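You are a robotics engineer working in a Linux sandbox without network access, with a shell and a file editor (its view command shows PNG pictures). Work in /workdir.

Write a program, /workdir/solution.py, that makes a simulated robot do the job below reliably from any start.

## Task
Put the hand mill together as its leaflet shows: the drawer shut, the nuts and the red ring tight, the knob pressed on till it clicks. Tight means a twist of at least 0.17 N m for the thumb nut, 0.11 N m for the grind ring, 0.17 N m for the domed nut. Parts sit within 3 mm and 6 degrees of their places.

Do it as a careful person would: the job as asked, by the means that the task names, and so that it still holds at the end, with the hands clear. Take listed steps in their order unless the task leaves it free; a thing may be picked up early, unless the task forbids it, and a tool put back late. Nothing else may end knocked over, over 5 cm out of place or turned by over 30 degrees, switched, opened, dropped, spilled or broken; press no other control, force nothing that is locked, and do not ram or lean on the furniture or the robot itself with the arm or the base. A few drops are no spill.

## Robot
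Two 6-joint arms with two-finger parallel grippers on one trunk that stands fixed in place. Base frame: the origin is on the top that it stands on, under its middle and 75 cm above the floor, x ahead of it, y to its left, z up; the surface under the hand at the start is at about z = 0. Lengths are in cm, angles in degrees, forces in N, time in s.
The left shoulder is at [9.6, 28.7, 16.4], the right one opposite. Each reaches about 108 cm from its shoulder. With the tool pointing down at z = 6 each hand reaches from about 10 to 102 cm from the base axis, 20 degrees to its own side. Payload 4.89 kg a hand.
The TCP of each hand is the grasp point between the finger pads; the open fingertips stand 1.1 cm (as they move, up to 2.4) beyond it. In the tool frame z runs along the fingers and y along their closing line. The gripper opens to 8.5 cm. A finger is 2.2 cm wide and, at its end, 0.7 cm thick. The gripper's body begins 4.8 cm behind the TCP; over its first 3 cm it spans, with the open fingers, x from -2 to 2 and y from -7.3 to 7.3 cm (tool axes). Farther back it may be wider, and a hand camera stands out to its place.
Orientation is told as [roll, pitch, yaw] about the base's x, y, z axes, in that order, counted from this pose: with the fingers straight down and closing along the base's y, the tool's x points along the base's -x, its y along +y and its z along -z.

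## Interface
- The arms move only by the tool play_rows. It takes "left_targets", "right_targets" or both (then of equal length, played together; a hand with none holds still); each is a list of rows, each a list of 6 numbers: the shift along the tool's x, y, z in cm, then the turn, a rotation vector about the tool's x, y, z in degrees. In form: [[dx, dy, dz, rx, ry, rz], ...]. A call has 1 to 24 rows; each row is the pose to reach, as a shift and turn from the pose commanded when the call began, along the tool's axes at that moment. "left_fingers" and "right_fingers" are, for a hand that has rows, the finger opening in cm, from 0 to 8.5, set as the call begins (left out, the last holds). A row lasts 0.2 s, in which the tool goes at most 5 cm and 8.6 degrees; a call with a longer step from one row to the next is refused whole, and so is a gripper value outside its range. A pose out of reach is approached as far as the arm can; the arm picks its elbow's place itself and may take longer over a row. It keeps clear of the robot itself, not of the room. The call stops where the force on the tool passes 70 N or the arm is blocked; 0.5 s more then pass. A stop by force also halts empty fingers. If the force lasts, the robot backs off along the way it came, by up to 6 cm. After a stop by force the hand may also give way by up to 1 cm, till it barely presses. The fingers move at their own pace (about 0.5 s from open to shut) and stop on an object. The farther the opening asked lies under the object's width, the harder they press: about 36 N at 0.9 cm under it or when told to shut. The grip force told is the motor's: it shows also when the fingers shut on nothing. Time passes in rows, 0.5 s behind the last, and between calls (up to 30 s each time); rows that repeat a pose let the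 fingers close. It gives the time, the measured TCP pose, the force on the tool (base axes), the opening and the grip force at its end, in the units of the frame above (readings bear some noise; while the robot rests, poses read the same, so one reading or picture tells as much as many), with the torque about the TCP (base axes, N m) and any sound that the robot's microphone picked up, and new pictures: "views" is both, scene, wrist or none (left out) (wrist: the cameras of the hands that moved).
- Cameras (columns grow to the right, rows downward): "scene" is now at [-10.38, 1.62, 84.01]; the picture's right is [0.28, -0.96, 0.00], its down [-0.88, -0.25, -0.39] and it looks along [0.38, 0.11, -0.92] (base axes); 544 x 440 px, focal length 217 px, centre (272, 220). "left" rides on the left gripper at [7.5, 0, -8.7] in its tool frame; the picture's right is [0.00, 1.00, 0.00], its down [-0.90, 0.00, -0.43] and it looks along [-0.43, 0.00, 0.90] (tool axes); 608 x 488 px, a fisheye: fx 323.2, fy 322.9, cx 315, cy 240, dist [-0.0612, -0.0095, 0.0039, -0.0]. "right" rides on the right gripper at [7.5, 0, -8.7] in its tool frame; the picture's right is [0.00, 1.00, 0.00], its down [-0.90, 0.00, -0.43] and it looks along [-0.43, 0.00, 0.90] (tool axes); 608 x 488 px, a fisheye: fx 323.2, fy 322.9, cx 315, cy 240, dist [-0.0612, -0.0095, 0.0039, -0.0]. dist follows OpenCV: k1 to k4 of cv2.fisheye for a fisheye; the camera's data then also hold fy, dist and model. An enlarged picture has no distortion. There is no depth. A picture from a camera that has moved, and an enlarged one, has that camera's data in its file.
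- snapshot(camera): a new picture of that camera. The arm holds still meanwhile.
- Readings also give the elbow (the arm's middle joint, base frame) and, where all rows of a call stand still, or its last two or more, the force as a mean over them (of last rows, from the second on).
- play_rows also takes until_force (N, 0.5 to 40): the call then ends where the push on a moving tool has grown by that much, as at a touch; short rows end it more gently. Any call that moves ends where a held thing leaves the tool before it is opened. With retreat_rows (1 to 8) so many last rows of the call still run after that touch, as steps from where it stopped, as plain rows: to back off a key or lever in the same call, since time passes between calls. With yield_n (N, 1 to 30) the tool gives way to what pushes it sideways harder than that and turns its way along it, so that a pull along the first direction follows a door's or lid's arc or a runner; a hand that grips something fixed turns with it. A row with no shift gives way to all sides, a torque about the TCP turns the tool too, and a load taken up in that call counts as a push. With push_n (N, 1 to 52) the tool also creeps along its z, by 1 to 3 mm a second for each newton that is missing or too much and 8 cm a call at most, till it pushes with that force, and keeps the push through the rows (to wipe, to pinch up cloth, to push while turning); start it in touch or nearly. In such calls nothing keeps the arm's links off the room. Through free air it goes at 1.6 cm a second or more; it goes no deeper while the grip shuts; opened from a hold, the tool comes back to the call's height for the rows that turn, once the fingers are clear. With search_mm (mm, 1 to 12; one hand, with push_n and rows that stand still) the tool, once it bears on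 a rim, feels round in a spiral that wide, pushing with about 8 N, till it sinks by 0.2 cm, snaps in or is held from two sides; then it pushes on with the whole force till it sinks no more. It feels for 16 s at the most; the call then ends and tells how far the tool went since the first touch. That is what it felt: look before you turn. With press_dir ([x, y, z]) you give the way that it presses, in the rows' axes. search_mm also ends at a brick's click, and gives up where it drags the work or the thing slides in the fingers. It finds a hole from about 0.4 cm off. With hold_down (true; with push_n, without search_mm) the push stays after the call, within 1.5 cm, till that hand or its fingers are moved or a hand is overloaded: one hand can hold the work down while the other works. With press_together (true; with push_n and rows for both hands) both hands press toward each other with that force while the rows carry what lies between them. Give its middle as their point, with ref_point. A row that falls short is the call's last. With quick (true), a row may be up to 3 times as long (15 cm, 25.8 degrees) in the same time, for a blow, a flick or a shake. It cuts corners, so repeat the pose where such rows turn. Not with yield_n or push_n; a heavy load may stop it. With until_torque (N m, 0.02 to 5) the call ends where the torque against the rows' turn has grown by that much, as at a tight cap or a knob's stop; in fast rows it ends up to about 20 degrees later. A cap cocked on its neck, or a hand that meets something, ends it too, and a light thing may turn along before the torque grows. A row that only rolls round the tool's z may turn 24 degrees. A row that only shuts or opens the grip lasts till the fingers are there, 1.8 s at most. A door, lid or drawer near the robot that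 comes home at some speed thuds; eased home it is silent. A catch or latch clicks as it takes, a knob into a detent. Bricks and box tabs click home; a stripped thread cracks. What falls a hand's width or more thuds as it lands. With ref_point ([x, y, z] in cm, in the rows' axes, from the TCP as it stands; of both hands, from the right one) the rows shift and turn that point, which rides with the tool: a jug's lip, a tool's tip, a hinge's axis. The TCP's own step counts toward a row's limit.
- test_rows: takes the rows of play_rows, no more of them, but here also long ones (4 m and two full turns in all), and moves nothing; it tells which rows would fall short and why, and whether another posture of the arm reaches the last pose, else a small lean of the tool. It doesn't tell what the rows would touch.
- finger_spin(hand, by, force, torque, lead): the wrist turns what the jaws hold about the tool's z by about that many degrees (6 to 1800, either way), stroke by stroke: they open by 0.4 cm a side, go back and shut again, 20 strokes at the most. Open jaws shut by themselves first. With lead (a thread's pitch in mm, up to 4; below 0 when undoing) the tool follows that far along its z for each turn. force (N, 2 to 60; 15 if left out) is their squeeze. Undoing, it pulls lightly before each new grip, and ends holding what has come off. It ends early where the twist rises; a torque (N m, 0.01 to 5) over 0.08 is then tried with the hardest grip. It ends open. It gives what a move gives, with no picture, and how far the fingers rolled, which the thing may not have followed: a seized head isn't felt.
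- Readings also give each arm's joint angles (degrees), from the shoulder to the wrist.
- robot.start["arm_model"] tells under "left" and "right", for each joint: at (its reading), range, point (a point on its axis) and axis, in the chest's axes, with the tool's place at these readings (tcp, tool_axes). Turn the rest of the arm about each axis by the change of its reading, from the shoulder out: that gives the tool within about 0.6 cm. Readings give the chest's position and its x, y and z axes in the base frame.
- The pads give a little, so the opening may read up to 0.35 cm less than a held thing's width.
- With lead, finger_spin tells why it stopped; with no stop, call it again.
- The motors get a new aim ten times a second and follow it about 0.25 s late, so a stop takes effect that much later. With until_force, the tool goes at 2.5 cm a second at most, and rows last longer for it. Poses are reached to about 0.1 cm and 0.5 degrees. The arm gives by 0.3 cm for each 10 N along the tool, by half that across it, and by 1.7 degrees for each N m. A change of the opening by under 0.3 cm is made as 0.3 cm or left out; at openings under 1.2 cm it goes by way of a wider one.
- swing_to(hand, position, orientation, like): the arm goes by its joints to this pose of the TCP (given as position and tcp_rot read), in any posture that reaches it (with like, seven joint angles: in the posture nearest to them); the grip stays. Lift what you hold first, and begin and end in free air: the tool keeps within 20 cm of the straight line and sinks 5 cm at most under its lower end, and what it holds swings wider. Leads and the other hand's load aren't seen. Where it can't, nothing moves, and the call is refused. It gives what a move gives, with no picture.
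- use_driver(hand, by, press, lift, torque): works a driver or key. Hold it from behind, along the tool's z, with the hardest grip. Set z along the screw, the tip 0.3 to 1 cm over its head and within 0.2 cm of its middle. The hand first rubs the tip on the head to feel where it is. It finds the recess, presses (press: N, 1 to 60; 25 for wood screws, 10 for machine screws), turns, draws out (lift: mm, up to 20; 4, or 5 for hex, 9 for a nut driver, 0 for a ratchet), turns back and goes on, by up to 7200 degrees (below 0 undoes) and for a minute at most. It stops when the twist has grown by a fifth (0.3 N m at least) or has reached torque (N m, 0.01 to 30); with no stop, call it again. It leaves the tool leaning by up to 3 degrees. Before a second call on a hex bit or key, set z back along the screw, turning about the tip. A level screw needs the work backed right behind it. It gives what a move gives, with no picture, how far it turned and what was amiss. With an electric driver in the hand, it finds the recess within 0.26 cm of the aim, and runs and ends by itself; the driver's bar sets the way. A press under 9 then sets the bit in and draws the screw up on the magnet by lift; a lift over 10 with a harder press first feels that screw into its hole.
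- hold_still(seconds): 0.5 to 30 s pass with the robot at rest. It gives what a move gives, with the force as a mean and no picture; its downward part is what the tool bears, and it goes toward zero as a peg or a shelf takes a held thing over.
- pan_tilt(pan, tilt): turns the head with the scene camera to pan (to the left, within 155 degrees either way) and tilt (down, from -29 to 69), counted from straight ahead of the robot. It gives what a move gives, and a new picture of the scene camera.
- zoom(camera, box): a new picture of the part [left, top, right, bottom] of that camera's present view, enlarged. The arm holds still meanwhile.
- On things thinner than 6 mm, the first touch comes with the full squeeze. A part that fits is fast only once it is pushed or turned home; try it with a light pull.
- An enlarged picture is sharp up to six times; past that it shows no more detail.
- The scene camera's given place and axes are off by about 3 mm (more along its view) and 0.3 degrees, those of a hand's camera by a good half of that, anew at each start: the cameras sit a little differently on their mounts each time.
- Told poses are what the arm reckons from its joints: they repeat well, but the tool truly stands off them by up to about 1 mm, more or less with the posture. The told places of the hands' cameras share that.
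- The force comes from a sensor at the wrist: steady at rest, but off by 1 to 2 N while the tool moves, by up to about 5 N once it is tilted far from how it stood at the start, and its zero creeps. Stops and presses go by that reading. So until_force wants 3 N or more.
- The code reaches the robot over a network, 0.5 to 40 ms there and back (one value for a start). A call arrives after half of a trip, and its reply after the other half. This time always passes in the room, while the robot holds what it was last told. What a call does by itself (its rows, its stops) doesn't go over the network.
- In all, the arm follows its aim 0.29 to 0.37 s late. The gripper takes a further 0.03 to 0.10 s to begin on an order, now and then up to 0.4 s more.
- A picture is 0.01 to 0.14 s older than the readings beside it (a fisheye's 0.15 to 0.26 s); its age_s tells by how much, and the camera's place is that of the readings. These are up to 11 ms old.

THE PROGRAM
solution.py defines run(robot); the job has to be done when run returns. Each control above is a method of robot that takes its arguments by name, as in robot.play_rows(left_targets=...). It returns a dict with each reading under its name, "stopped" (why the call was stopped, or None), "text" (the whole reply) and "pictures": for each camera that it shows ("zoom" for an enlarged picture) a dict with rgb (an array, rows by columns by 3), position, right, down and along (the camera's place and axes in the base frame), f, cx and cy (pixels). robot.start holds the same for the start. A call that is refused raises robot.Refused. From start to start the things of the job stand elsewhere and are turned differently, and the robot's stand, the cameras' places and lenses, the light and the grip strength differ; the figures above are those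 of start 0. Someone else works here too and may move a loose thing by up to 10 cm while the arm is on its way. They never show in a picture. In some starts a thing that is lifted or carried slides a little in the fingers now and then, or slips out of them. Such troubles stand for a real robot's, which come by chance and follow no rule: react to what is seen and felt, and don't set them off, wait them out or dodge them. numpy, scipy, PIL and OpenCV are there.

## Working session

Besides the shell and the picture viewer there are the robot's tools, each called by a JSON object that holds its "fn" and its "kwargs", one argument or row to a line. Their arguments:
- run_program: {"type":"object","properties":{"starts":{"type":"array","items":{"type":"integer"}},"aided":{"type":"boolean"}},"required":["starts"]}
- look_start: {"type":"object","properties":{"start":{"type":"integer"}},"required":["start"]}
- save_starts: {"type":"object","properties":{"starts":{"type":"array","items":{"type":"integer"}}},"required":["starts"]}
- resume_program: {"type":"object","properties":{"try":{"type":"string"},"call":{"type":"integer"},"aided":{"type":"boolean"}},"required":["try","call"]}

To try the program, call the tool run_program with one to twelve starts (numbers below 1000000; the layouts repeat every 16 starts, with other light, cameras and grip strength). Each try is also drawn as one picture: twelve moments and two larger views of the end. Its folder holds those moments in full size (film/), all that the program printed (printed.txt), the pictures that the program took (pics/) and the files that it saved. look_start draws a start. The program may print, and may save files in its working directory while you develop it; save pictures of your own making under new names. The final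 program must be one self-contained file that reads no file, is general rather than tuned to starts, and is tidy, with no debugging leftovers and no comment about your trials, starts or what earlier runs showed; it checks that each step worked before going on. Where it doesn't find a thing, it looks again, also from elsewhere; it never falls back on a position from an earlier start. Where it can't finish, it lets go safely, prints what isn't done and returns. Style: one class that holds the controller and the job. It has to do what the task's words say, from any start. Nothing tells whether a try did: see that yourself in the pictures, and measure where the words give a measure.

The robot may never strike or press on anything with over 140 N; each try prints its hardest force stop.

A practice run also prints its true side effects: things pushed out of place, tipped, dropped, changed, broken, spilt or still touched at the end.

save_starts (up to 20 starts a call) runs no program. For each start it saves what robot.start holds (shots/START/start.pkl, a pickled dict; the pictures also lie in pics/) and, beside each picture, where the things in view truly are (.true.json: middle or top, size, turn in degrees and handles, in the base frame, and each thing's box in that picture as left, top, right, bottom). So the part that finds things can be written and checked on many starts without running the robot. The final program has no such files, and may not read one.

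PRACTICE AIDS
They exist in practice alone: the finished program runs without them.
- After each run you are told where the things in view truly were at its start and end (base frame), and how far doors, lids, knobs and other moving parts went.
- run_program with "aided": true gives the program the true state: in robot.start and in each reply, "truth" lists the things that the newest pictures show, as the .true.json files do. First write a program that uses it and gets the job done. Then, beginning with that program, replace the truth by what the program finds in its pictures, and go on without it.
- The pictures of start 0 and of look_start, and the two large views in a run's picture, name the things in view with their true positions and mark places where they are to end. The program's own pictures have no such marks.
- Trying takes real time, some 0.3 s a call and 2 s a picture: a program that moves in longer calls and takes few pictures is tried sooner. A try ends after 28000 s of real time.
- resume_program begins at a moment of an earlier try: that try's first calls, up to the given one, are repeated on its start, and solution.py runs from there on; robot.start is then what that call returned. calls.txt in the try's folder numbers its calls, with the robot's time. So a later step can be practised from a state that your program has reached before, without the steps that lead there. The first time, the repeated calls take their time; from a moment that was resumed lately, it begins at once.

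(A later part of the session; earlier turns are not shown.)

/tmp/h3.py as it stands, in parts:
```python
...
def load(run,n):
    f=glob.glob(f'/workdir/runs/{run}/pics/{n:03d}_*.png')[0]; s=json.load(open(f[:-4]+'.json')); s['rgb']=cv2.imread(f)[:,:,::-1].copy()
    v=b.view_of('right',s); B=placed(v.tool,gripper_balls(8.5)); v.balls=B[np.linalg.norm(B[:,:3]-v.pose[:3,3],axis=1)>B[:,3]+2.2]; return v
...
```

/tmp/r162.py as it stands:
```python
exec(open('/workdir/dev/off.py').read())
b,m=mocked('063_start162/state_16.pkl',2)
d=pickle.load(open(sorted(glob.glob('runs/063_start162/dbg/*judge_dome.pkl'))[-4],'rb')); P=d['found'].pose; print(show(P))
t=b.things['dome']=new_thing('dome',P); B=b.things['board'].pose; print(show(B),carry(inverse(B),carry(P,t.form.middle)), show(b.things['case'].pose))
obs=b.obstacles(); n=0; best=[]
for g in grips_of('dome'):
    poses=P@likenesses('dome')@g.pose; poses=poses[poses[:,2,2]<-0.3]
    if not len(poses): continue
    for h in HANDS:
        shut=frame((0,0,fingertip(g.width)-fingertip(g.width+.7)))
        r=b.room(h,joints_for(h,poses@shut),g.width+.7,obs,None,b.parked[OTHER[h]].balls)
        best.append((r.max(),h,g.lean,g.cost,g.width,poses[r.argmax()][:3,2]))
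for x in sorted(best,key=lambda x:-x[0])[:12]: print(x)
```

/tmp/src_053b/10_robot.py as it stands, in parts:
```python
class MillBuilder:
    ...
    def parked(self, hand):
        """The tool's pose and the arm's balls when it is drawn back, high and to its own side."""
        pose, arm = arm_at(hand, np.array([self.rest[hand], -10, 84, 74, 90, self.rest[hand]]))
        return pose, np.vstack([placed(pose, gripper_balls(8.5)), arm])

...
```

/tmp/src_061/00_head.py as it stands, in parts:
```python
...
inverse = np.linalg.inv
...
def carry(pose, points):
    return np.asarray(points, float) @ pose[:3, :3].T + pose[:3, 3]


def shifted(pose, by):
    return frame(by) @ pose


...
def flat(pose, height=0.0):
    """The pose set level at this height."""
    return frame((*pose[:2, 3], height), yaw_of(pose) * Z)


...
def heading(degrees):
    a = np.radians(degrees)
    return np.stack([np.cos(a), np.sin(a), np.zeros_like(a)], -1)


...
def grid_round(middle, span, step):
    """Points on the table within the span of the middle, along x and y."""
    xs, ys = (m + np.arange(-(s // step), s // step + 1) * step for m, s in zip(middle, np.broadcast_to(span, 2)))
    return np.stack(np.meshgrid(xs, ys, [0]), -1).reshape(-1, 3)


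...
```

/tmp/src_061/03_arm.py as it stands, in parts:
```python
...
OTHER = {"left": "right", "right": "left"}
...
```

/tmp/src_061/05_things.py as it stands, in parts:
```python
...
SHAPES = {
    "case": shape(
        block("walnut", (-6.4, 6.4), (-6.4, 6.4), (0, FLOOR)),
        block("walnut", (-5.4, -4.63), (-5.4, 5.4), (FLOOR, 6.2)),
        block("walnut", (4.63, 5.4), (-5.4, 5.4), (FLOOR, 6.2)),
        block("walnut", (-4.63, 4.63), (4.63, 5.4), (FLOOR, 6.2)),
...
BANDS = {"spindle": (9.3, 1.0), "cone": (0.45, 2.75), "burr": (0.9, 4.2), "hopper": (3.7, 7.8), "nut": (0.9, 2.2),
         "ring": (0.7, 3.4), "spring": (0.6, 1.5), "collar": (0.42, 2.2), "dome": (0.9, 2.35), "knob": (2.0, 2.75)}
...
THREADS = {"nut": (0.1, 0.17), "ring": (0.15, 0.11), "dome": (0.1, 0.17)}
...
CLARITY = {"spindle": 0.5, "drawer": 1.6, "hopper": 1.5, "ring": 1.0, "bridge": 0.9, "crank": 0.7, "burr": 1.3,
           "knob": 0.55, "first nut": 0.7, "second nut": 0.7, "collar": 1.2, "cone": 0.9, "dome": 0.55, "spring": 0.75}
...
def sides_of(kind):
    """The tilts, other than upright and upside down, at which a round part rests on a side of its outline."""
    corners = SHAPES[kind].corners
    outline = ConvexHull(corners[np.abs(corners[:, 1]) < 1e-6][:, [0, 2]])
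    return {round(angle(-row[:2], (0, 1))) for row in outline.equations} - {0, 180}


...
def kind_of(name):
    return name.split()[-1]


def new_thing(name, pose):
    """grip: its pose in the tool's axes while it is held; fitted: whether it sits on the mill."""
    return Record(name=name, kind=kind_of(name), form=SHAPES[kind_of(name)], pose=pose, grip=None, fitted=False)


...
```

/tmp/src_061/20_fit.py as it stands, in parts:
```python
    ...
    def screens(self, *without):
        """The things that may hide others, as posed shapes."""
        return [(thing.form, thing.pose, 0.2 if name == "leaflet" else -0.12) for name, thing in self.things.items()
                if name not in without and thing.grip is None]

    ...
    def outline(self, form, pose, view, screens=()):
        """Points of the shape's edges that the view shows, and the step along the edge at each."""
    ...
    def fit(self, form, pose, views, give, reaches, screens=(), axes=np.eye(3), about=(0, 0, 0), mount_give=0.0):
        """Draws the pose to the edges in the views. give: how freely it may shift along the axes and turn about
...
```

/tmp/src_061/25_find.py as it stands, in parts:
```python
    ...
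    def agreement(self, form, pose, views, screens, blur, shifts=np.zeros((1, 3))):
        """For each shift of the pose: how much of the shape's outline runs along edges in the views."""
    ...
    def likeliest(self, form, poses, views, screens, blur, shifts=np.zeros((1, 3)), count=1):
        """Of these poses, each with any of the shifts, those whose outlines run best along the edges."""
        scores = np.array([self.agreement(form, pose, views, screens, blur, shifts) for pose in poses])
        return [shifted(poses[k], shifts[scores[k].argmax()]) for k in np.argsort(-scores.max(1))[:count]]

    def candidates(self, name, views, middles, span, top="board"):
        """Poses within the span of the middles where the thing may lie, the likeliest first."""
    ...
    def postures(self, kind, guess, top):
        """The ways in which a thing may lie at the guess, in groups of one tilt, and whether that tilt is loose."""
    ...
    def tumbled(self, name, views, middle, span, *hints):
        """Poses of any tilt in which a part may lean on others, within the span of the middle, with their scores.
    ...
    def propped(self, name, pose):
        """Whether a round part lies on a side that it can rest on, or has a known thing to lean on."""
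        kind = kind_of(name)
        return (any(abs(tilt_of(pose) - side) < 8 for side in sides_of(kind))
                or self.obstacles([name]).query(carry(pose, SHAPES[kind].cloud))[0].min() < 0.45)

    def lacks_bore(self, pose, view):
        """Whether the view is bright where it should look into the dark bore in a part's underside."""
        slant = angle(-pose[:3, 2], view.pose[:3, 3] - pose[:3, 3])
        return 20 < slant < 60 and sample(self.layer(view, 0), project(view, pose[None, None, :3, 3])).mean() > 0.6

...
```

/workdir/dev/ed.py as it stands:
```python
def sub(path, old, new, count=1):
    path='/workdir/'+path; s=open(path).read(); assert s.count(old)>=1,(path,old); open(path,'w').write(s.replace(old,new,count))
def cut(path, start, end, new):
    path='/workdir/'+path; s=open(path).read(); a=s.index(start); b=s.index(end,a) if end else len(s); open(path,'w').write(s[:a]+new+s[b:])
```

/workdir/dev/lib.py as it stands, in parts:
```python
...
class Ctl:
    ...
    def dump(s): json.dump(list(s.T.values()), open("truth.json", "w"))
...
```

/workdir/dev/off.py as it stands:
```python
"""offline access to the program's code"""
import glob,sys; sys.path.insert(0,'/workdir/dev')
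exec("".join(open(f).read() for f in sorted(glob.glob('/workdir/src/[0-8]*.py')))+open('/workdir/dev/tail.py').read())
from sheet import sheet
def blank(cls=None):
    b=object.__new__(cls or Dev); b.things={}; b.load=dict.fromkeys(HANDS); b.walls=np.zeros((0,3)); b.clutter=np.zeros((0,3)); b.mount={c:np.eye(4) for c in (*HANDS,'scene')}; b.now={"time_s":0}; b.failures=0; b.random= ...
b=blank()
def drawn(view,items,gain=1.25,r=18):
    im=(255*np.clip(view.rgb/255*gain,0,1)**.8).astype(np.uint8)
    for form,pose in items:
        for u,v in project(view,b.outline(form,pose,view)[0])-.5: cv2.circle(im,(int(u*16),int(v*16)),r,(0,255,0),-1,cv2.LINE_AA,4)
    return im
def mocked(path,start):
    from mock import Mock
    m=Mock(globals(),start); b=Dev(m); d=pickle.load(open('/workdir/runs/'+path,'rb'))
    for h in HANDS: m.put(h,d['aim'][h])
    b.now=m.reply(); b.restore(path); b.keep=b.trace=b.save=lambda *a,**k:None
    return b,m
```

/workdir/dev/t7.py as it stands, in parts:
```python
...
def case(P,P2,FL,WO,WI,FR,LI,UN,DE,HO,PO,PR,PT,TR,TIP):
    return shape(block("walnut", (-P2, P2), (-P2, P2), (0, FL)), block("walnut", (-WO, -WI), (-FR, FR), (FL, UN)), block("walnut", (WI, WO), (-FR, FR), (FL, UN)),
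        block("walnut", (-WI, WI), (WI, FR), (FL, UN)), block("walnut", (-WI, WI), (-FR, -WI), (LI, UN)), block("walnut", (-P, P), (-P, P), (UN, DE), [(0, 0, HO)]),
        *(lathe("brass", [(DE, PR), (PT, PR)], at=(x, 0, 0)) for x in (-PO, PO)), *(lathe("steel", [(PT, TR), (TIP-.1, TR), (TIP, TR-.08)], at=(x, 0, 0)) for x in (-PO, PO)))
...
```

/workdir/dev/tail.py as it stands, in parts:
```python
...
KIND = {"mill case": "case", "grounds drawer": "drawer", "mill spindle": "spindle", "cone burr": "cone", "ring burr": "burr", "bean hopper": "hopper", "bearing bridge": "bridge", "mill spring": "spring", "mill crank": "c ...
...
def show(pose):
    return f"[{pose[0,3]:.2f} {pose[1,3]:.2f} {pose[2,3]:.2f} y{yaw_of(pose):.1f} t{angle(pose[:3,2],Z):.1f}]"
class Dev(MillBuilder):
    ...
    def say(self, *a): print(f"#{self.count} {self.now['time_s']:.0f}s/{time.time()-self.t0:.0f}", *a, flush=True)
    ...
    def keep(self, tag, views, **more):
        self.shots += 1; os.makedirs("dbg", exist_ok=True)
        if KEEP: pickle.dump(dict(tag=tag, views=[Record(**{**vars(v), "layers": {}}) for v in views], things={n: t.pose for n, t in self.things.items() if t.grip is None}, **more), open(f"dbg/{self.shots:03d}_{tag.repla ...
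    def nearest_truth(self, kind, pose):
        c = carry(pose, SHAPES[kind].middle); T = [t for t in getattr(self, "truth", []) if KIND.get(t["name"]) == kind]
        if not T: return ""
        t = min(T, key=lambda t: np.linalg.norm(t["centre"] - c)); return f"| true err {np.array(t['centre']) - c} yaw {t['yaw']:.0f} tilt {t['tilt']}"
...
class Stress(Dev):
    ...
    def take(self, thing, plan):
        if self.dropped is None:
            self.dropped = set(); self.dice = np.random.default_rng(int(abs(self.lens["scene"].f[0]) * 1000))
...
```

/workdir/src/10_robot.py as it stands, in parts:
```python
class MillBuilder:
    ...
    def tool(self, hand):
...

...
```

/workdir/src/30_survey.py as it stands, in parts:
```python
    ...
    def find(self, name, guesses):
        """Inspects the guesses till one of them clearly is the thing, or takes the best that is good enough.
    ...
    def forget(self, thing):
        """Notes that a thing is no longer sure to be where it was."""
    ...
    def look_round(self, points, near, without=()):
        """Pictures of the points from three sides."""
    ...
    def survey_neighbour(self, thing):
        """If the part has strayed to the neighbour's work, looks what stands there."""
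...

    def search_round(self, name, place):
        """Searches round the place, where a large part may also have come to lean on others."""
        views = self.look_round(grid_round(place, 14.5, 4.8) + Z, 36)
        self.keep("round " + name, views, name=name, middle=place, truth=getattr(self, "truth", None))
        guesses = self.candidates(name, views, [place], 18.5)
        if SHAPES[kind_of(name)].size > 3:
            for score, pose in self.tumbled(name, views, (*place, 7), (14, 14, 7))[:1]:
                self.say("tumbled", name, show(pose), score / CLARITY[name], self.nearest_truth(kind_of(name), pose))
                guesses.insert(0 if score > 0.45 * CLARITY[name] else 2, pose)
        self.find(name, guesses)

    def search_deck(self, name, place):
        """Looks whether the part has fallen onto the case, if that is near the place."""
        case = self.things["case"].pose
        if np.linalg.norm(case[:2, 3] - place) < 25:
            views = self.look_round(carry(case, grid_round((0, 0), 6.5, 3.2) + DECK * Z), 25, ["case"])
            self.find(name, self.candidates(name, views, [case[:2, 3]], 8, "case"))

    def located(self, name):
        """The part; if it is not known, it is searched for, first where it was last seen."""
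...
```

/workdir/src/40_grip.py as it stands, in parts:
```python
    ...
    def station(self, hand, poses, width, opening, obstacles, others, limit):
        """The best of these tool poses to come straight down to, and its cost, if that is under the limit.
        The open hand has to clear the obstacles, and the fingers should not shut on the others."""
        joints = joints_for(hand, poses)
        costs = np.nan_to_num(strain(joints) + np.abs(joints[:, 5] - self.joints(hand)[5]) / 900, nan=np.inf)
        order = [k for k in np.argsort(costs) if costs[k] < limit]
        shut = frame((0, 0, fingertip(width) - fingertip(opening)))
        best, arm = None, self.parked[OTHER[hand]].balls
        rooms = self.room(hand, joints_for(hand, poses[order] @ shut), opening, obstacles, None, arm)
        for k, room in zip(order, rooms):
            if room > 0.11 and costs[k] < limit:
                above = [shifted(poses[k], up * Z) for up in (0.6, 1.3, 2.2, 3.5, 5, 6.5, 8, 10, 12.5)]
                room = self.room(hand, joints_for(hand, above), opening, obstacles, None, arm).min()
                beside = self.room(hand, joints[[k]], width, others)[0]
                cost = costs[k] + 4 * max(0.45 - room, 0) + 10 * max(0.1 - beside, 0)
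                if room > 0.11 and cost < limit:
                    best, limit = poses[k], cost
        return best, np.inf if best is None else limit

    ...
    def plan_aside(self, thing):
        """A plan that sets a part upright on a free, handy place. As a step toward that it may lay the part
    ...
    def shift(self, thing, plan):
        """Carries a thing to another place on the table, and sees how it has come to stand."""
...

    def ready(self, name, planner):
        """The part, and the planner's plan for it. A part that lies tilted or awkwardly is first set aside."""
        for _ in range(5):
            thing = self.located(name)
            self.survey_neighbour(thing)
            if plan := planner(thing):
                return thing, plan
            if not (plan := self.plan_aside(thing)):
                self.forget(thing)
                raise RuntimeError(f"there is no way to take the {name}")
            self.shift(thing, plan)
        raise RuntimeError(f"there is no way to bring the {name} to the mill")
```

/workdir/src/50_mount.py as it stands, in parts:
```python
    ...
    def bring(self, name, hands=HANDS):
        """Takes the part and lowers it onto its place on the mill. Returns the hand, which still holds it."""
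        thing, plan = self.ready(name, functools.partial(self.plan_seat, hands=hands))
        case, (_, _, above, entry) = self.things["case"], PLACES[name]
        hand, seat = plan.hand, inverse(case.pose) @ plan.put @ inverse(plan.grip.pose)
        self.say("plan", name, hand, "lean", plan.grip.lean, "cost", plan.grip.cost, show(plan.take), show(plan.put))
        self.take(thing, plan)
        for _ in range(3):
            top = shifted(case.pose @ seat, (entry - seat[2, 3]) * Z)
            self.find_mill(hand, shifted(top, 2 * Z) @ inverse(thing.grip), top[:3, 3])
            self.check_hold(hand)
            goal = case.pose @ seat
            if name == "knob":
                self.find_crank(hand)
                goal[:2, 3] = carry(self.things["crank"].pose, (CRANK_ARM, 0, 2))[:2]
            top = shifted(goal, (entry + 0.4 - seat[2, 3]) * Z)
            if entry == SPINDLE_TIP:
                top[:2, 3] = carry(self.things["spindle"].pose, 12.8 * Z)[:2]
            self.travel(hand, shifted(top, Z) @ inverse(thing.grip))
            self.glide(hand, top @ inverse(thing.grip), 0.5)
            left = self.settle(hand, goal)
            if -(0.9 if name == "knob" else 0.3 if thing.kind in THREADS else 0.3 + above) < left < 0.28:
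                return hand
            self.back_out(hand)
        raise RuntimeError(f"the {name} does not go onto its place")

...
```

```bash
cd /workdir; cat > /tmp/p3.py <<'EOF'
import sys; sys.path.insert(0,'/workdir/dev')
from ed import *
sub('src/50_mount.py','''        self.take(thing, plan)
        for _ in range(3):
            top = shifted(case.pose @ seat''','''        self.take(thing, plan)
        for _ in range(2):
            top = shifted(case.pose @ seat''')
sub('src/50_mount.py','''            if -(0.9 if name == "knob" else 0.3 if thing.kind in THREADS else 0.3 + above) < left < 0.28:
                return hand''','''            astray = np.linalg.norm((self.tool(hand) @ thing.grip - goal)[:2, 3])
            if -(0.9 if name == "knob" else 0.3 if thing.kind in THREADS else 0.3 + above) < left < 0.28 and astray < 0.6:
                return hand''')
EOF
python /tmp/p3.py; python /tmp/r162.py 2>&1 | tail -16 | cut -c1-200; grep -n "def gripper_balls" -A26 src/03_arm.py; grep -n "def fingertip" -A5 src/03_arm.py
```

```text
[28.67 -1.73 1.73 y12.4 t160.2]
[37.58 -6.64 0.00 y-92.6 t0.0] [-4.22 -9.05  0.93] [26.54 14.63 0.02 y94.7 t0.0]
(np.float64(0.009117608525819443), 'right', -165, 1.525, 2.35, array([-0.18, -0.37, -0.91]))
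(np.float64(0.009117608525819443), 'right', 165, 1.525, 2.35, array([-0.18, -0.37, -0.91]))
(np.float64(0.009117608503257713), 'left', 165, 1.525, 2.35, array([-0.18, -0.37, -0.91]))
(np.float64(0.009117608503257324), 'left', -165, 1.525, 2.35, array([-0.18, -0.37, -0.91]))
(np.float64(0.0022605564124927313), 'right', -180, 1.25, 2.35, array([ 0.07, -0.33, -0.94]))
(np.float64(-0.007690080944735889), 'right', -165, 1.25, 2.35, array([ 0.32, -0.26, -0.91]))
(np.float64(-0.007690080944735889), 'right', 165, 1.25, 2.35, array([ 0.32, -0.26, -0.91]))
(np.float64(-0.030065858259277323), 'right', 135, 1.525, 2.35, array([ 0.74, -0.08, -0.67]))
(np.float64(-0.030065858259283984), 'right', -135, 1.525, 2.35, array([ 0.74, -0.08, -0.67]))
(np.float64(-0.031352886811049974), 'right', 150, 1.525, 2.35, array([ 0.44,  0.04, -0.9 ]))
(np.float64(-0.03198601068889673), 'right', -165, 1.525, 2.35, array([ 0.3 , -0.2 , -0.93]))
(np.float64(-0.03198601068889678), 'right', 165, 1.525, 2.35, array([ 0.3 , -0.2 , -0.93]))
74:def gripper_balls(opening):
75-    pad, tip = opening / 2, fingertip(opening)
76-    knuckle = np.interp(opening, (0, 4, 8.5), (5.7, 6.3, 6.45)), np.interp(opening, (0, 4, 8.5), (-6.8, -7.9, -9.3))
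77-    half = np.array(
78-        row_of_balls((pad + 0.35, tip - 0.35), (pad + 0.35, tip - 3.7), 0.35, (-0.75, -0.25, 0.25, 0.75))
79-        + row_of_balls((pad + 0.8, tip - 1.3), (pad + 0.8, tip - 4.3), 0.65, (-0.3, 0.3))
80-        + row_of_balls((pad + 0.8, tip - 4.3), (pad + 2.65, tip - 5.2), 0.7, (-0.7, 0.7))
81-        + row_of_balls((pad + 2.65, tip - 5.2), knuckle, 0.7, (-0.7, 0.7))
82-        + row_of_balls((pad + 0.8, tip - 4.5), (1.3, -8), 0.7, (-1.3, 0, 1.3))
83-        + row_of_balls(knuckle, (3, -8.5), 0.8)
84-        + row_of_balls((0.6, -6), (2.6, -9), 1.2, (-0.9, 0.9)))
85-    body = (row_of_balls((0, -11.3), (0, -14), 3.9) + row_of_balls((-0.7, -8.7), (0.7, -8.7), 1.4, (-4.1,))
86-            + row_of_balls((0, -10.6), (0, -11), 1.9, (-3.8, 4.3, 6.1))
87-            + row_of_balls((0, -9.7), (0, -10.6), 1.9, (8.1,)))
88-    return np.vstack([half, half * [1, -1, 1, 1], body])
89-
90-
91-def placed(poses, balls):
92-    centres = balls[:, :3] @ np.swapaxes(poses[..., :3, :3], -1, -2) + poses[..., None, :3, 3]
93-    return np.concatenate([centres, np.broadcast_to(balls[:, 3:], (*centres.shape[:-1], 1))], -1)
94-
95-
96-def drawn_back(hand, pan):
97-    """The tool's pose and the arm's balls when it is parked, high and to its own side."""
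98-    pose, arm = arm_at(hand, np.array([pan, -10, 84, 74, 90, pan]))
99-    return Record(pose=pose, balls=np.vstack([placed(pose, gripper_balls(8.5)), arm]))
100-
63:def fingertip(opening):
64-    """How far the fingertips stand beyond the TCP at this opening."""
65-    return np.sqrt(5.714 ** 2 - (opening / 2 - 0.49) ** 2) - 3.2045
66-
67-
68-def row_of_balls(start, end, radius, xs=(0,)):
```

```bash
cd /workdir; python - <<'EOF'
import json
for t in json.load(open('dev/truth/2.json')):
    if 'board' in t['name'] or 'domed' in t['name']: print(t)
EOF
grep -h "stands\|wide board" runs/063_*/log.txt | cut -c1-200 | head -24
```

```text
{'name': 'domed nut', 'centre': [19.1, 2.4, 0.9], 'size': [2.4, 2.4, 1.7], 'yaw': 80.0, 'tilt': 0, 'foot_top_z': [0.0, 1.7]}
{'name': 'mill parts board', 'centre': [37.6, -6.6, 1.1], 'size': [21.5, 17.0, 2.1], 'yaw': -93.0, 'tilt': 0, 'foot_top_z': [0.0, 2.1]}
#5 6s/10 wide board [32.89 -7.47 0.01 y-89.6 t0.0] share 0.00 moved [0. 0. 0.] [-0.  0. -0.] 
#49 122s/85 stands [32.75 -7.18 0.02 y-89.3 t0.0] [ 0.06 -0.02]
#5 6s/8 wide board [37.27 -6.25 0.01 y87.6 t0.0] share 0.00 moved [0. 0. 0.] [-0.  0.  0.] 
#52 128s/92 stands [37.58 -6.64 0.00 y87.4 t0.0] [-0.06  0.07]
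#5 6s/6 wide board [34.85 -11.67 -0.00 y-90.2 t0.0] share 0.00 moved [0. 0. 0.] [0. 0. 0.] 
#58 149s/96 stands [34.82 -11.62 -0.02 y-89.9 t0.0] [ 0.05 -0.02]
#5 6s/14 wide board [35.73 -14.41 0.00 y85.9 t0.0] share 0.00 moved [0. 0. 0.] [ 0. -0.  0.] 
#50 120s/86 stands [35.33 -14.34 0.03 y86.2 t0.0] [-0.04  0.08]
#5 6s/8 wide board [23.11 -13.68 -0.00 y-77.6 t0.0] share 0.00 moved [0. 0. 0.] [0. 0. 0.] 
#52 131s/91 stands [22.92 -13.20 -0.03 y-77.7 t0.0] [ 0.07 -0.02]
#5 6s/7 wide board [34.39 -13.49 0.01 y85.2 t0.0] share 0.00 moved [0. 0. 0.] [ 0.  0. -0.] 
#51 130s/86 stands [33.96 -13.36 0.00 y85.3 t0.0] [-0.02  0.06]
#5 6s/10 wide board [25.11 -11.41 -0.00 y-89.9 t0.0] share 0.00 moved [0. 0. 0.] [0. 0. 0.] 
#60 166s/114 stands [24.76 -11.40 0.03 y-90.0 t0.0] [ 0.07 -0.02]
#5 7s/15 wide board [34.89 8.76 -0.01 y90.0 t0.0] share 0.00 moved [0. 0. 0.] [ 0. -0. -0.] 
#50 119s/91 stands [34.92 8.51 -0.02 y90.1 t0.0] [-0.04  0.05]
#5 7s/17 wide board [38.80 -14.18 -0.00 y-78.7 t0.0] share 0.00 moved [0. 0. 0.] [-0. -0. -0.] 
#52 129s/90 stands [38.50 -14.22 0.01 y-78.6 t0.0] [ 0.06 -0.02]
#5 6s/6 wide board [35.44 -14.10 0.00 y86.5 t0.0] share 0.00 moved [0. 0. 0.] [-0.  0. -0.] 
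#51 118s/84 stands [35.41 -14.28 -0.00 y86.4 t0.0] [-0.    0.07]
#5 7s/9 wide board [34.73 8.59 0.00 y90.1 t0.0] share 0.00 moved [0. 0. 0.] [0. 0. 0.] 
#45 116s/86 stands [34.77 8.50 0.01 y90.5 t0.0] [-0.05  0.05]
#182 490s/566 stands [34.62 8.71 -0.05 y-89.9 t0.0] [ 0.09 -0.06]
#269 722s/789 stands [34.72 8.51 -0.01 y-89.8 t0.0] [ 0.04 -0.02]
```

```bash
cd /workdir; sed -n '/STEP 16/,$p' runs/063_start162/log.txt | grep "judge\|last look\|trying\|shift" | cut -c1-220 | head -30; ls runs/063_start162/dbg | grep judge_dome | tail -8
```

```text
#562 1242s/1188 last look dome [19.11 2.35 0.01 y-78.9 t0.0] share 0.59 moved [-0.05 -0.07 -0.  ] [ 0. -0.  0.] | true err [-0.01  0.05  0.04] yaw 80 tilt 0
trying again: the right hand did not arrive: stopped in row 5 (right hand): the held thing left the tool; the commanded pose is now the measured one
#589 1300s/1219 judge dome 2 r [27.54 -2.22 2.01 y-146.3 t162.5] score 0.90 lead 0.26 colour 0.48 | true err [ 0.1  -0.09 -0.3 ] yaw 88 tilt 180
#589 1300s/1220 shift dome right -120 [25.76 -1.44 2.85 y-35.9 t134.7] [21.27 -2.64 3.26 y180.0 t150.0]
#592 1312s/1225 last look dome [27.53 -2.20 2.01 y-146.3 t162.5] share 0.35 moved [-0.01  0.02 -0.  ] [-0. -0. -0.] | true err [ 0.11 -0.11 -0.3 ] yaw 88 tilt 180
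trying again: the dome was missed
#610 1346s/1248 judge dome 2 r [28.63 -1.79 1.69 y1.2 t162.1] score 1.34 lead 0.38 colour 0.40 | true err [-0.03  0.05  0.02] yaw 61 tilt 162
trying again: there is no way to take the dome
#627 1395s/1285 judge dome 2 l [28.67 -1.73 1.73 y12.4 t160.2] score 1.11 lead 0.25 colour 0.37 | true err [-0.13  0.01 -0.03] yaw 61 tilt 162
trying again: there is no way to take the dome
#644 1451s/1332 judge dome 2 l [28.65 -1.76 1.76 y-0.5 t162.2] score 1.36 lead 0.39 colour 0.42 | true err [-0.05  0.02 -0.05] yaw 61 tilt 162
trying again: there is no way to take the dome
#661 1509s/1377 judge dome 2 r [28.61 -1.81 1.77 y-1.3 t161.4] score 1.46 lead 0.37 colour 0.43 | true err [-0.01  0.08 -0.06] yaw 61 tilt 162
trying again: there is no way to take the dome
#677 1561s/1420 judge dome 2 l [28.69 -1.71 1.71 y1.4 t162.7] score 1.21 lead 0.28 colour 0.34 | true err [-0.1  -0.04 -0.  ] yaw 61 tilt 162
trying again: there is no way to take the dome
280_644_judge_dome.jpg
281_judge_dome.pkl
283_661_judge_dome.jpg
284_661_judge_dome.jpg
285_judge_dome.pkl
287_677_judge_dome.jpg
288_677_judge_dome.jpg
289_judge_dome.pkl
```

```bash
cd /workdir; python - <<'EOF'
exec(open('/workdir/dev/off.py').read())
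d=pickle.load(open('runs/063_start162/dbg/285_judge_dome.pkl','rb'))
print([ (t['name'],t['centre'],t['yaw']) for t in d['truth'] if 'board' in t['name'] or 'domed' in t['name']])
ims=[drawn(v,[(SHAPES['board'],d['things']['board'])],r=12) for v in d['views']]
cv2.imwrite('pics/a.png',np.hstack([cv2.resize(i,(500,500)) for i in ims])[:,:,::-1])
EOF
```

```text
[('domed nut', [28.6, -2.0, 0.9], 61.0), ('mill parts board', [38.0, -6.7, 1.1], -93.0)]
```

View /workdir/pics/a.png

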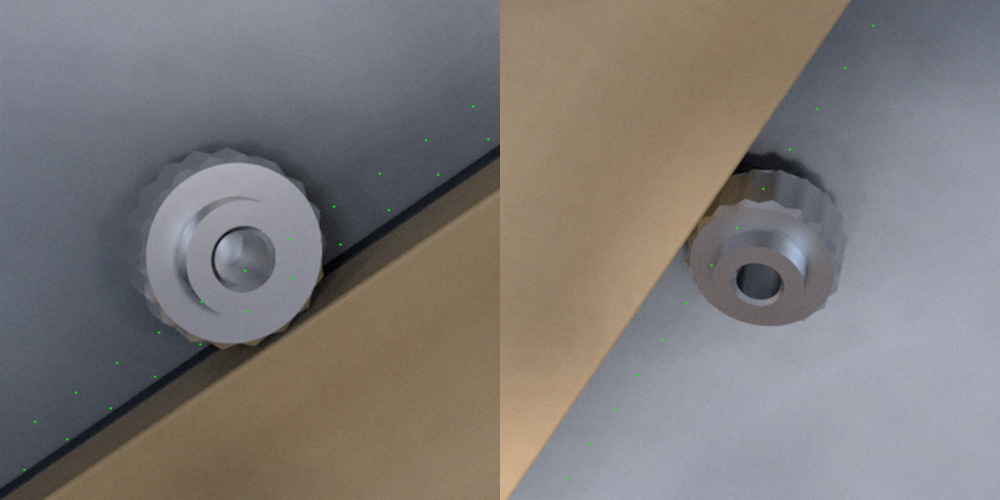

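```bash
cd /workdir; ls runs/*/dbg/*round*.pkl | wc -l; cat > /tmp/nb.py <<'EOF'
exec(open('/workdir/dev/off.py').read())
from multiprocessing import Pool
def one(f):
    try: d=pickle.load(open(f,'rb'))
    except Exception: return []
    if not d.get('truth') or len(d['views'])<2 or not hasattr(d['views'][0],'held'): return []
    b=blank(); b.things={n:new_thing(n,p) for n,p in d['things'].items()}; out=[]
    case=b.things['case'].pose
    for n,t in b.things.items():
        if n in ('case','leaflet'): continue
        c=carry(t.pose,t.form.middle)
        if np.abs(carry(inverse(case),c)[:2]).max()<8.5 and (c[2]>6 or n=='drawer'): continue
        dist=np.linalg.norm(c[:2]-d['middle'])
        if dist>14+t.form.size: continue
        T=[x for x in d['truth'] if KIND.get(x['name'])==t.kind]
        err=min([np.linalg.norm(np.subtract(x['centre'],c)[:2]) for x in T],default=-1)
        sc=b.screens(n)
        npts=sum(len(b.outline(t.form,t.pose,v,sc)[0]) for v in d['views'])
        big=t.form.size>3
        give=(0.3,0.3,0.02,0.1,0.1,0 if t.kind in BANDS else 2)
        p,s=b.fit(t.form,t.pose,d['views'],give,(0.8,0.5,0.3,0.2),sc)
        e2=min([np.linalg.norm(np.subtract(x['centre'],carry(p,t.form.middle))[:2]) for x in T],default=-1)
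        # same with a wrong place
        w=shifted(t.pose,3.5*heading(len(f)*37+len(out)*90)); _,s2=b.fit(t.form,w,d['views'],give,(0.8,0.5,0.3,0.2),sc)
        out.append((t.kind,err,e2,s,s2,npts,dist,f))
    return out
fs=sorted(glob.glob('runs/*/dbg/*round*.pkl'))[-220:]
with Pool(2) as p: R=sum(p.map(one,fs,4),[])
pickle.dump(R,open('/tmp/nb.pkl','wb'))
EOF
OMP_NUM_THREADS=1 timeout 550 python /tmp/nb.py 2>&1 | tail -5; cat > /tmp/nb2.py <<'EOF'
import pickle,numpy as np
np.set_printoptions(precision=2,suppress=True)
R=pickle.load(open('/tmp/nb.pkl','rb'))
for k in sorted({r[0] for r in R}):
    ok=[r for r in R if r[0]==k and 0<=r[1]<.6 and r[5]>20]
    if not ok: continue
    print('%-8s %3d'%(k,len(ok)),'share',np.percentile([r[3] for r in ok],(0,3,10,50)),'wrong',np.percentile([r[4] for r in ok],(50,90,100)),'err',np.percentile([r[1] for r in ok],(50,95)),np.percentile([r[2] for r in ok],(50,95,100)))
for r in R:
    if r[1]>.6 and r[5]>20: print(r[0],np.array(r[1:7]),r[7][5:40])
EOF
python /tmp/nb2.py | head -70
```

```text
156
board     54 share [0.54 0.65 0.75 0.82] wrong [0.09 0.26 0.49] err [0.07 0.43] [0.09 0.25 0.33]
bridge    26 share [0.63 0.66 0.69 0.84] wrong [0.22 0.44 0.47] err [0.06 0.17] [0.07 0.15 0.36]
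burr      15 share [0.49 0.51 0.56 0.63] wrong [0.11 0.13 0.17] err [0.19 0.3 ] [0.12 0.28 0.31]
collar     8 share [0.72 0.73 0.75 0.83] wrong [0.02 0.03 0.03] err [0.09 0.2 ] [0.14 0.19 0.19]
cone       1 share [0.67 0.67 0.67 0.67] wrong [0.1 0.1 0.1] err [0.06 0.06] [0.07 0.07 0.07]
crank     26 share [0.53 0.58 0.62 0.74] wrong [0.13 0.31 0.5 ] err [0.07 0.12] [0.11 0.18 0.2 ]
dome      15 share [0.39 0.39 0.41 0.49] wrong [0.06 0.08 0.15] err [0.09 0.14] [0.13 0.42 0.46]
hopper    11 share [0.69 0.7  0.72 0.77] wrong [0.18 0.22 0.22] err [0.09 0.1 ] [0.1  0.16 0.16]
knob      17 share [0.54 0.56 0.61 0.72] wrong [0.07 0.12 0.19] err [0.09 0.32] [0.07 0.17 0.17]
nut       24 share [0.65 0.66 0.67 0.76] wrong [0.09 0.17 0.21] err [0.06 0.2 ] [0.06 0.14 0.15]
ring       9 share [0.71 0.72 0.75 0.89] wrong [0.11 0.15 0.15] err [0.06 0.12] [0.06 0.13 0.13]
spring     4 share [0.63 0.63 0.63 0.64] wrong [0.03 0.07 0.09] err [0.07 0.14] [0.1  0.23 0.25]
nut [  1.34   1.23   0.29   0.14 386.    13.86] 048_start101/dbg/094_round_drawer.p
hopper [  3.95   4.28   0.21   0.24 443.     8.71] 063_start171/dbg/159_round_burr.pkl
hopper [  7.76   7.9    0.15   0.11 457.     8.51] 063_start171/dbg/216_round_burr.pkl
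hopper [  7.76   7.48   0.2    0.12 477.     8.51] 063_start171/dbg/267_round_burr.pkl
hopper [  7.76   7.62   0.17   0.15 382.     8.51] 063_start171/dbg/318_round_burr.pkl
hopper [  7.76   7.55   0.17   0.12 376.     8.51] 063_start171/dbg/366_round_burr.pkl
hopper [  7.76   7.53   0.18   0.1  412.     8.51] 063_start171/dbg/417_round_burr.pkl
```

```bash
cd /workdir; cat > /tmp/p4.py <<'EOF'
import sys; sys.path.insert(0,'/workdir/dev')
from ed import *
cut('src/30_survey.py','''    def search_round(self, name, place):''','''    def search_deck''','''    def loose_parts(self, place, reach):
        """The parts that lie on the table and come within this reach of the place, the nearest first."""
        gaps = {name: np.linalg.norm(carry(thing.pose, thing.form.cloud)[:, :2] - place, axis=1).min()
                for name, thing in self.things.items() if name in CLARITY and not thing.fitted and thing.grip is None}
        return [self.things[name] for name in sorted(gaps, key=gaps.get) if gaps[name] < reach]

    def search_round(self, name, place):
        """Searches round the place, where the board and other parts may have been moved as well."""
        views = self.look_round(grid_round(place, 14.5, 4.8) + Z, 36)
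        self.keep("round " + name, views, name=name, middle=place, truth=getattr(self, "truth", None))
        give, reaches = (0.3, 0.3, 0.02, 0.1, 0.1, 2), (0.8, 0.5, 0.3, 0.2)
        for thing in (self.things["board"], *self.loose_parts(place, 12)):
            pose, share = self.fit(thing.form, thing.pose, views, give, reaches, self.screens(thing.name))
            self.say("still there", thing.name, show(pose), f"{share:.2f}")
            if thing.name == "board" and share > 0.6:
                thing.pose = flat(pose)
            elif thing.name != "board" and share < 0.33:
                self.forget(thing)
                self.search_views(thing.name, views, place)
                self.things.setdefault(thing.name, thing)
        self.search_views(name, views, place)

    def search_views(self, name, views, place):
        """Searches these views of the place, where a large part may also have come to lean on others."""
        guesses = self.candidates(name, views, [place], 18.5)
        if SHAPES[kind_of(name)].size > 3:
            for score, pose in self.tumbled(name, views, (*place, 7), (14, 14, 7))[:1]:
                self.say("tumbled", name, show(pose), score / CLARITY[name], self.nearest_truth(kind_of(name), pose))
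                guesses.insert(0 if score > 0.45 * CLARITY[name] else 2, pose)
        self.find(name, guesses)

''')
cut('src/40_grip.py','''    def ready(self, name, planner):''',None,'''    def ready(self, name, planner):
        """The part, and the planner's plan for it. A part that lies tilted or awkwardly is first set aside,
        or else a part that hems it in."""
        for _ in range(5):
            thing = self.located(name)
            self.survey_neighbour(thing)
            if plan := planner(thing):
                return thing, plan
            for part in self.loose_parts(carry(thing.pose, thing.form.middle)[:2], thing.form.size + 2):
                if plan := self.plan_aside(part):
                    self.shift(part, plan)
                    break
            else:
                self.forget(thing)
                raise RuntimeError(f"there is no way to take the {name}")
        raise RuntimeError(f"there is no way to bring the {name} to the mill")

''')
sub('src/40_grip.py','''        The open hand has to clear the obstacles, and the fingers should not shut on the others."""''','''        The open hand has to clear the obstacles, or after several failures at most graze them,
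        and the fingers should not shut on the others."""''')
sub('src/40_grip.py','''        best, arm = None, self.parked[OTHER[hand]].balls
''','''        best, arm, least = None, self.parked[OTHER[hand]].balls, 0.11 - 0.06 * max(self.failures - 2, 0)
''')
sub('src/40_grip.py','''if room > 0.11 and costs[k] < limit''','''if room > least and costs[k] < limit''')
sub('src/40_grip.py','''if room > 0.11 and cost < limit''','''if room > least and cost < limit''')
EOF
python /tmp/p4.py; cat > /tmp/d162.py <<'EOF'
exec(open('/workdir/dev/off.py').read())
fs=sorted(glob.glob('runs/063_start162/dbg/*judge_dome.pkl'))
for f in fs:
    d=pickle.load(open(f,'rb')); print(f[-22:],show(d['found'].pose))
d=pickle.load(open(fs[1],'rb'))
b=blank(); b.things={n:new_thing(n,p) for n,p in d['things'].items()}; views=d['views']; form=SHAPES['dome']; sc=b.screens('dome')
print(sides_of('dome'))
for poses,loose in b.postures('dome',d['guess'],'board'):
    shifts = np.vstack([grid_round((0, 0), 1.2 + form.size / 9, 0.1) + up * Z for up in (0, 0.2)[:1 + loose]])
    spin=0 if not loose else 5
    give = (0.3, 0.3, 0.3, 10, 10, spin) if loose else (0.3, 0.3, 0.02, 0.1, 0.1, spin)
    for pose in b.likeliest(form, poses, views, sc, 0.04, shifts, 3 if len(poses) > 5 else 1):
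        pose,s=b.fit(form,pose,views,give,(0.15, 0.1, 0.1, 0.07, 0.06),sc,about=form.middle)
        a=b.agreement(form,pose,views,sc,0)[0]
        if a>.3: print(show(poses[0]),loose,show(pose),'%.2f %.2f'%(a,s),b.propped('dome',pose),[b.lacks_bore(pose,v) for v in views],'low %.2f'%carry(pose,form.corners)[:,2].min())
ims=[drawn(v,[(form,d['found'].pose)],r=12) for v in d['views']]
cv2.imwrite('pics/a.png',np.hstack([cv2.resize(i,(500,500)) for i in ims])[:,:,::-1])
EOF
python /tmp/d162.py | head -40
```

```text
dbg/068_judge_dome.pkl [33.50 -30.95 0.63 y-0.0 t45.3]
dbg/071_judge_dome.pkl [19.16 2.42 0.01 y-78.9 t0.0]
dbg/267_judge_dome.pkl [27.54 -2.22 2.01 y-146.3 t162.5]
dbg/273_judge_dome.pkl [28.63 -1.79 1.69 y1.2 t162.1]
dbg/277_judge_dome.pkl [28.67 -1.73 1.73 y12.4 t160.2]
dbg/281_judge_dome.pkl [28.65 -1.76 1.76 y-0.5 t162.2]
dbg/285_judge_dome.pkl [28.61 -1.81 1.77 y-1.3 t161.4]
dbg/289_judge_dome.pkl [28.69 -1.71 1.71 y1.4 t162.7]
{90, 163, 45, 151}
[19.01 2.39 0.00 y0.0 t0.0] False [19.16 2.42 0.01 y-0.0 t0.0] 0.38 0.46 False [np.False_, np.False_] low 0.01
[19.01 2.64 1.70 y0.0 t163.0] True [18.90 2.66 1.78 y59.6 t159.3] 0.34 0.30 True [np.False_, np.True_] low 0.07
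[19.01 2.64 1.70 y0.0 t163.0] True [18.91 2.65 1.75 y71.3 t159.1] 0.33 0.27 True [np.False_, np.True_] low 0.04
[19.01 2.99 0.49 y0.0 t45.0] True [19.51 2.78 0.35 y-47.9 t38.6] 0.34 0.40 True [np.False_, np.False_] low -0.08
[19.01 2.80 1.72 y0.0 t151.0] True [18.62 2.50 1.71 y72.5 t146.4] 0.34 0.24 True [np.True_, np.True_] low -0.03
[19.01 2.80 1.72 y0.0 t151.0] True [18.62 2.49 1.70 y83.7 t146.0] 0.33 0.25 True [np.True_, np.True_] low -0.04
[19.01 2.80 1.72 y0.0 t151.0] True [18.84 2.71 1.75 y48.0 t152.2] 0.36 0.26 True [np.False_, np.True_] low 0.03
[19.01 2.68 0.24 y0.0 t20.0] True [19.00 2.56 0.13 y36.0 t13.5] 0.34 0.38 False [np.False_, np.False_] low -0.03
[19.01 2.68 0.24 y0.0 t20.0] True [19.46 2.67 0.18 y-48.2 t29.9] 0.35 0.41 False [np.False_, np.False_] low -0.17
[19.01 2.68 0.24 y0.0 t20.0] True [19.48 2.64 0.17 y-59.4 t29.5] 0.35 0.44 False [np.False_, np.False_] low -0.17
[19.01 2.94 1.76 y0.0 t140.0] True [18.83 1.90 1.77 y155.4 t142.5] 0.34 0.30 False [np.True_, np.False_] low 0.02
[19.01 2.94 1.76 y0.0 t140.0] True [18.57 2.25 1.69 y97.0 t139.8] 0.33 0.28 False [np.True_, np.False_] low -0.07
```

View /workdir/pics/a.png

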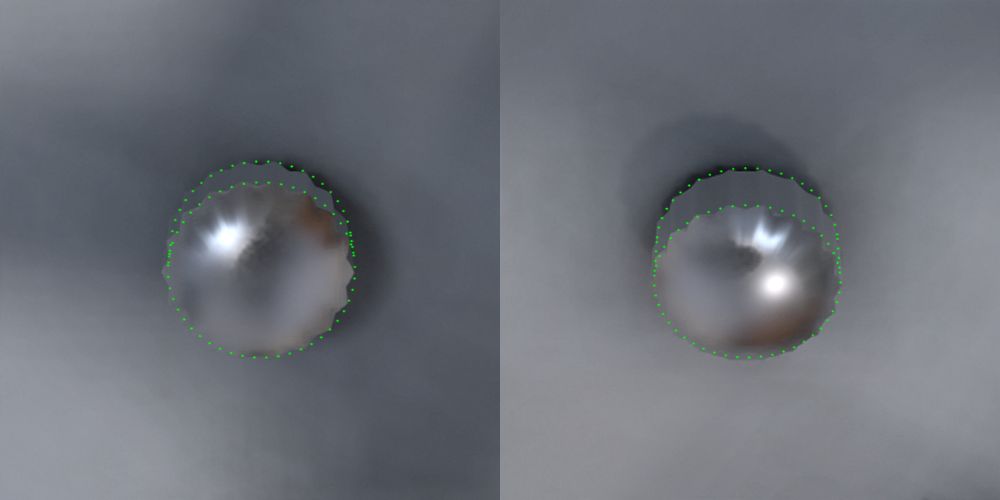

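```bash
cd /workdir; sed -i 's/fs\[1\]/fs[2]/' /tmp/d162.py; python /tmp/d162.py | sed -n 9,40p
```

```text
{90, 163, 45, 151}
[27.41 -2.12 1.70 y0.0 t180.0] False [27.48 -2.15 1.69 y-0.0 t180.0] 0.74 0.45 False [np.False_, np.True_] low -0.01
[27.41 -1.87 1.70 y0.0 t163.0] True [27.55 -2.23 2.02 y-144.0 t162.4] 0.56 0.38 True [np.False_, np.False_] low 0.31
[27.41 -1.87 1.70 y0.0 t163.0] True [27.54 -2.22 2.01 y-155.7 t162.5] 0.56 0.40 True [np.False_, np.False_] low 0.31
[27.41 -1.87 1.70 y0.0 t163.0] True [27.49 -2.14 1.70 y-167.7 t162.7] 0.50 0.38 True [np.False_, np.True_] low 0.00
[27.41 -1.52 0.49 y0.0 t45.0] True [28.05 -2.09 0.62 y-96.4 t39.7] 0.42 0.46 True [np.False_, np.False_] low 0.17
[27.41 -1.52 0.49 y0.0 t45.0] True [28.04 -2.17 0.62 y-107.3 t39.7] 0.39 0.46 True [np.False_, np.False_] low 0.17
[27.41 -1.71 1.72 y0.0 t151.0] True [27.43 -2.18 1.79 y72.1 t155.3] 0.39 0.32 True [np.False_, np.False_] low 0.07
[27.41 -1.71 1.72 y0.0 t151.0] True [27.43 -2.19 1.77 y95.6 t155.1] 0.39 0.30 True [np.False_, np.False_] low 0.05
[27.41 -1.71 1.72 y0.0 t151.0] True [27.43 -2.18 1.80 y84.1 t155.6] 0.38 0.33 True [np.False_, np.False_] low 0.08
[27.41 -1.83 0.24 y0.0 t20.0] True [27.59 -2.18 0.31 y-84.9 t19.1] 0.36 0.52 False [np.False_, np.False_] low 0.09
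[27.41 -1.83 0.24 y0.0 t20.0] True [27.60 -2.20 0.31 y-96.6 t19.9] 0.38 0.51 False [np.False_, np.False_] low 0.07
[27.41 -1.83 0.24 y0.0 t20.0] True [27.54 -1.84 0.34 y-59.9 t18.0] 0.41 0.42 False [np.False_, np.False_] low 0.12
```

View /workdir/pics/a.png

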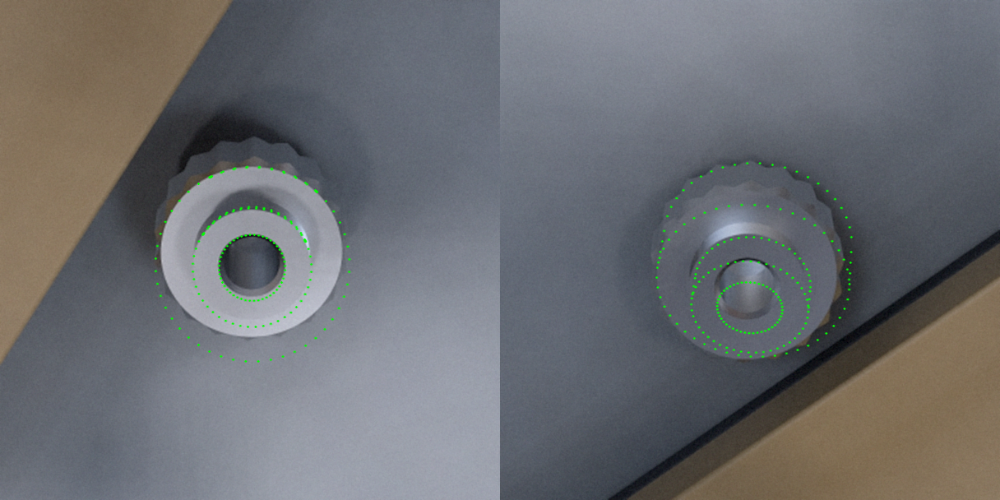

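```bash
cd /workdir; ls dev | tr '\n' ' '; ls runs/*/dbg/*judge_dome.pkl | wc -l;  ls runs/*/dbg/*judge_knob.pkl | wc -l
```

```text
__pycache__ build.sh cal.py cand.py common.py dbg.py dead.py dims.py e1.py e10.py e11.py e12.py e13.py e14.py e2.py e3.py e4.py e5.py e6.py e7.py e8.py e9.py ed.py exp.py final.py gapt.py hold.py hull.py lib.py log.sh map.py mock.py mount0.pkl off.py paper.py pics.py rec.py s129.py seat.py shares.py sheet.py slides.py stuck.py sv.py t0.py t1.py t10.py t11.py t12.py t13.py t14.py t15.py t16.py t17.py t18.py t19.py t2.py t20.py t21.py t22.py t23.py t24.py t3.py t4.py t5.py t6.py t7.py t8.py t9.py tail.py truth tum.py tum2.py tum3.py two.sh vis0.py why.sh x.py 276
121
```

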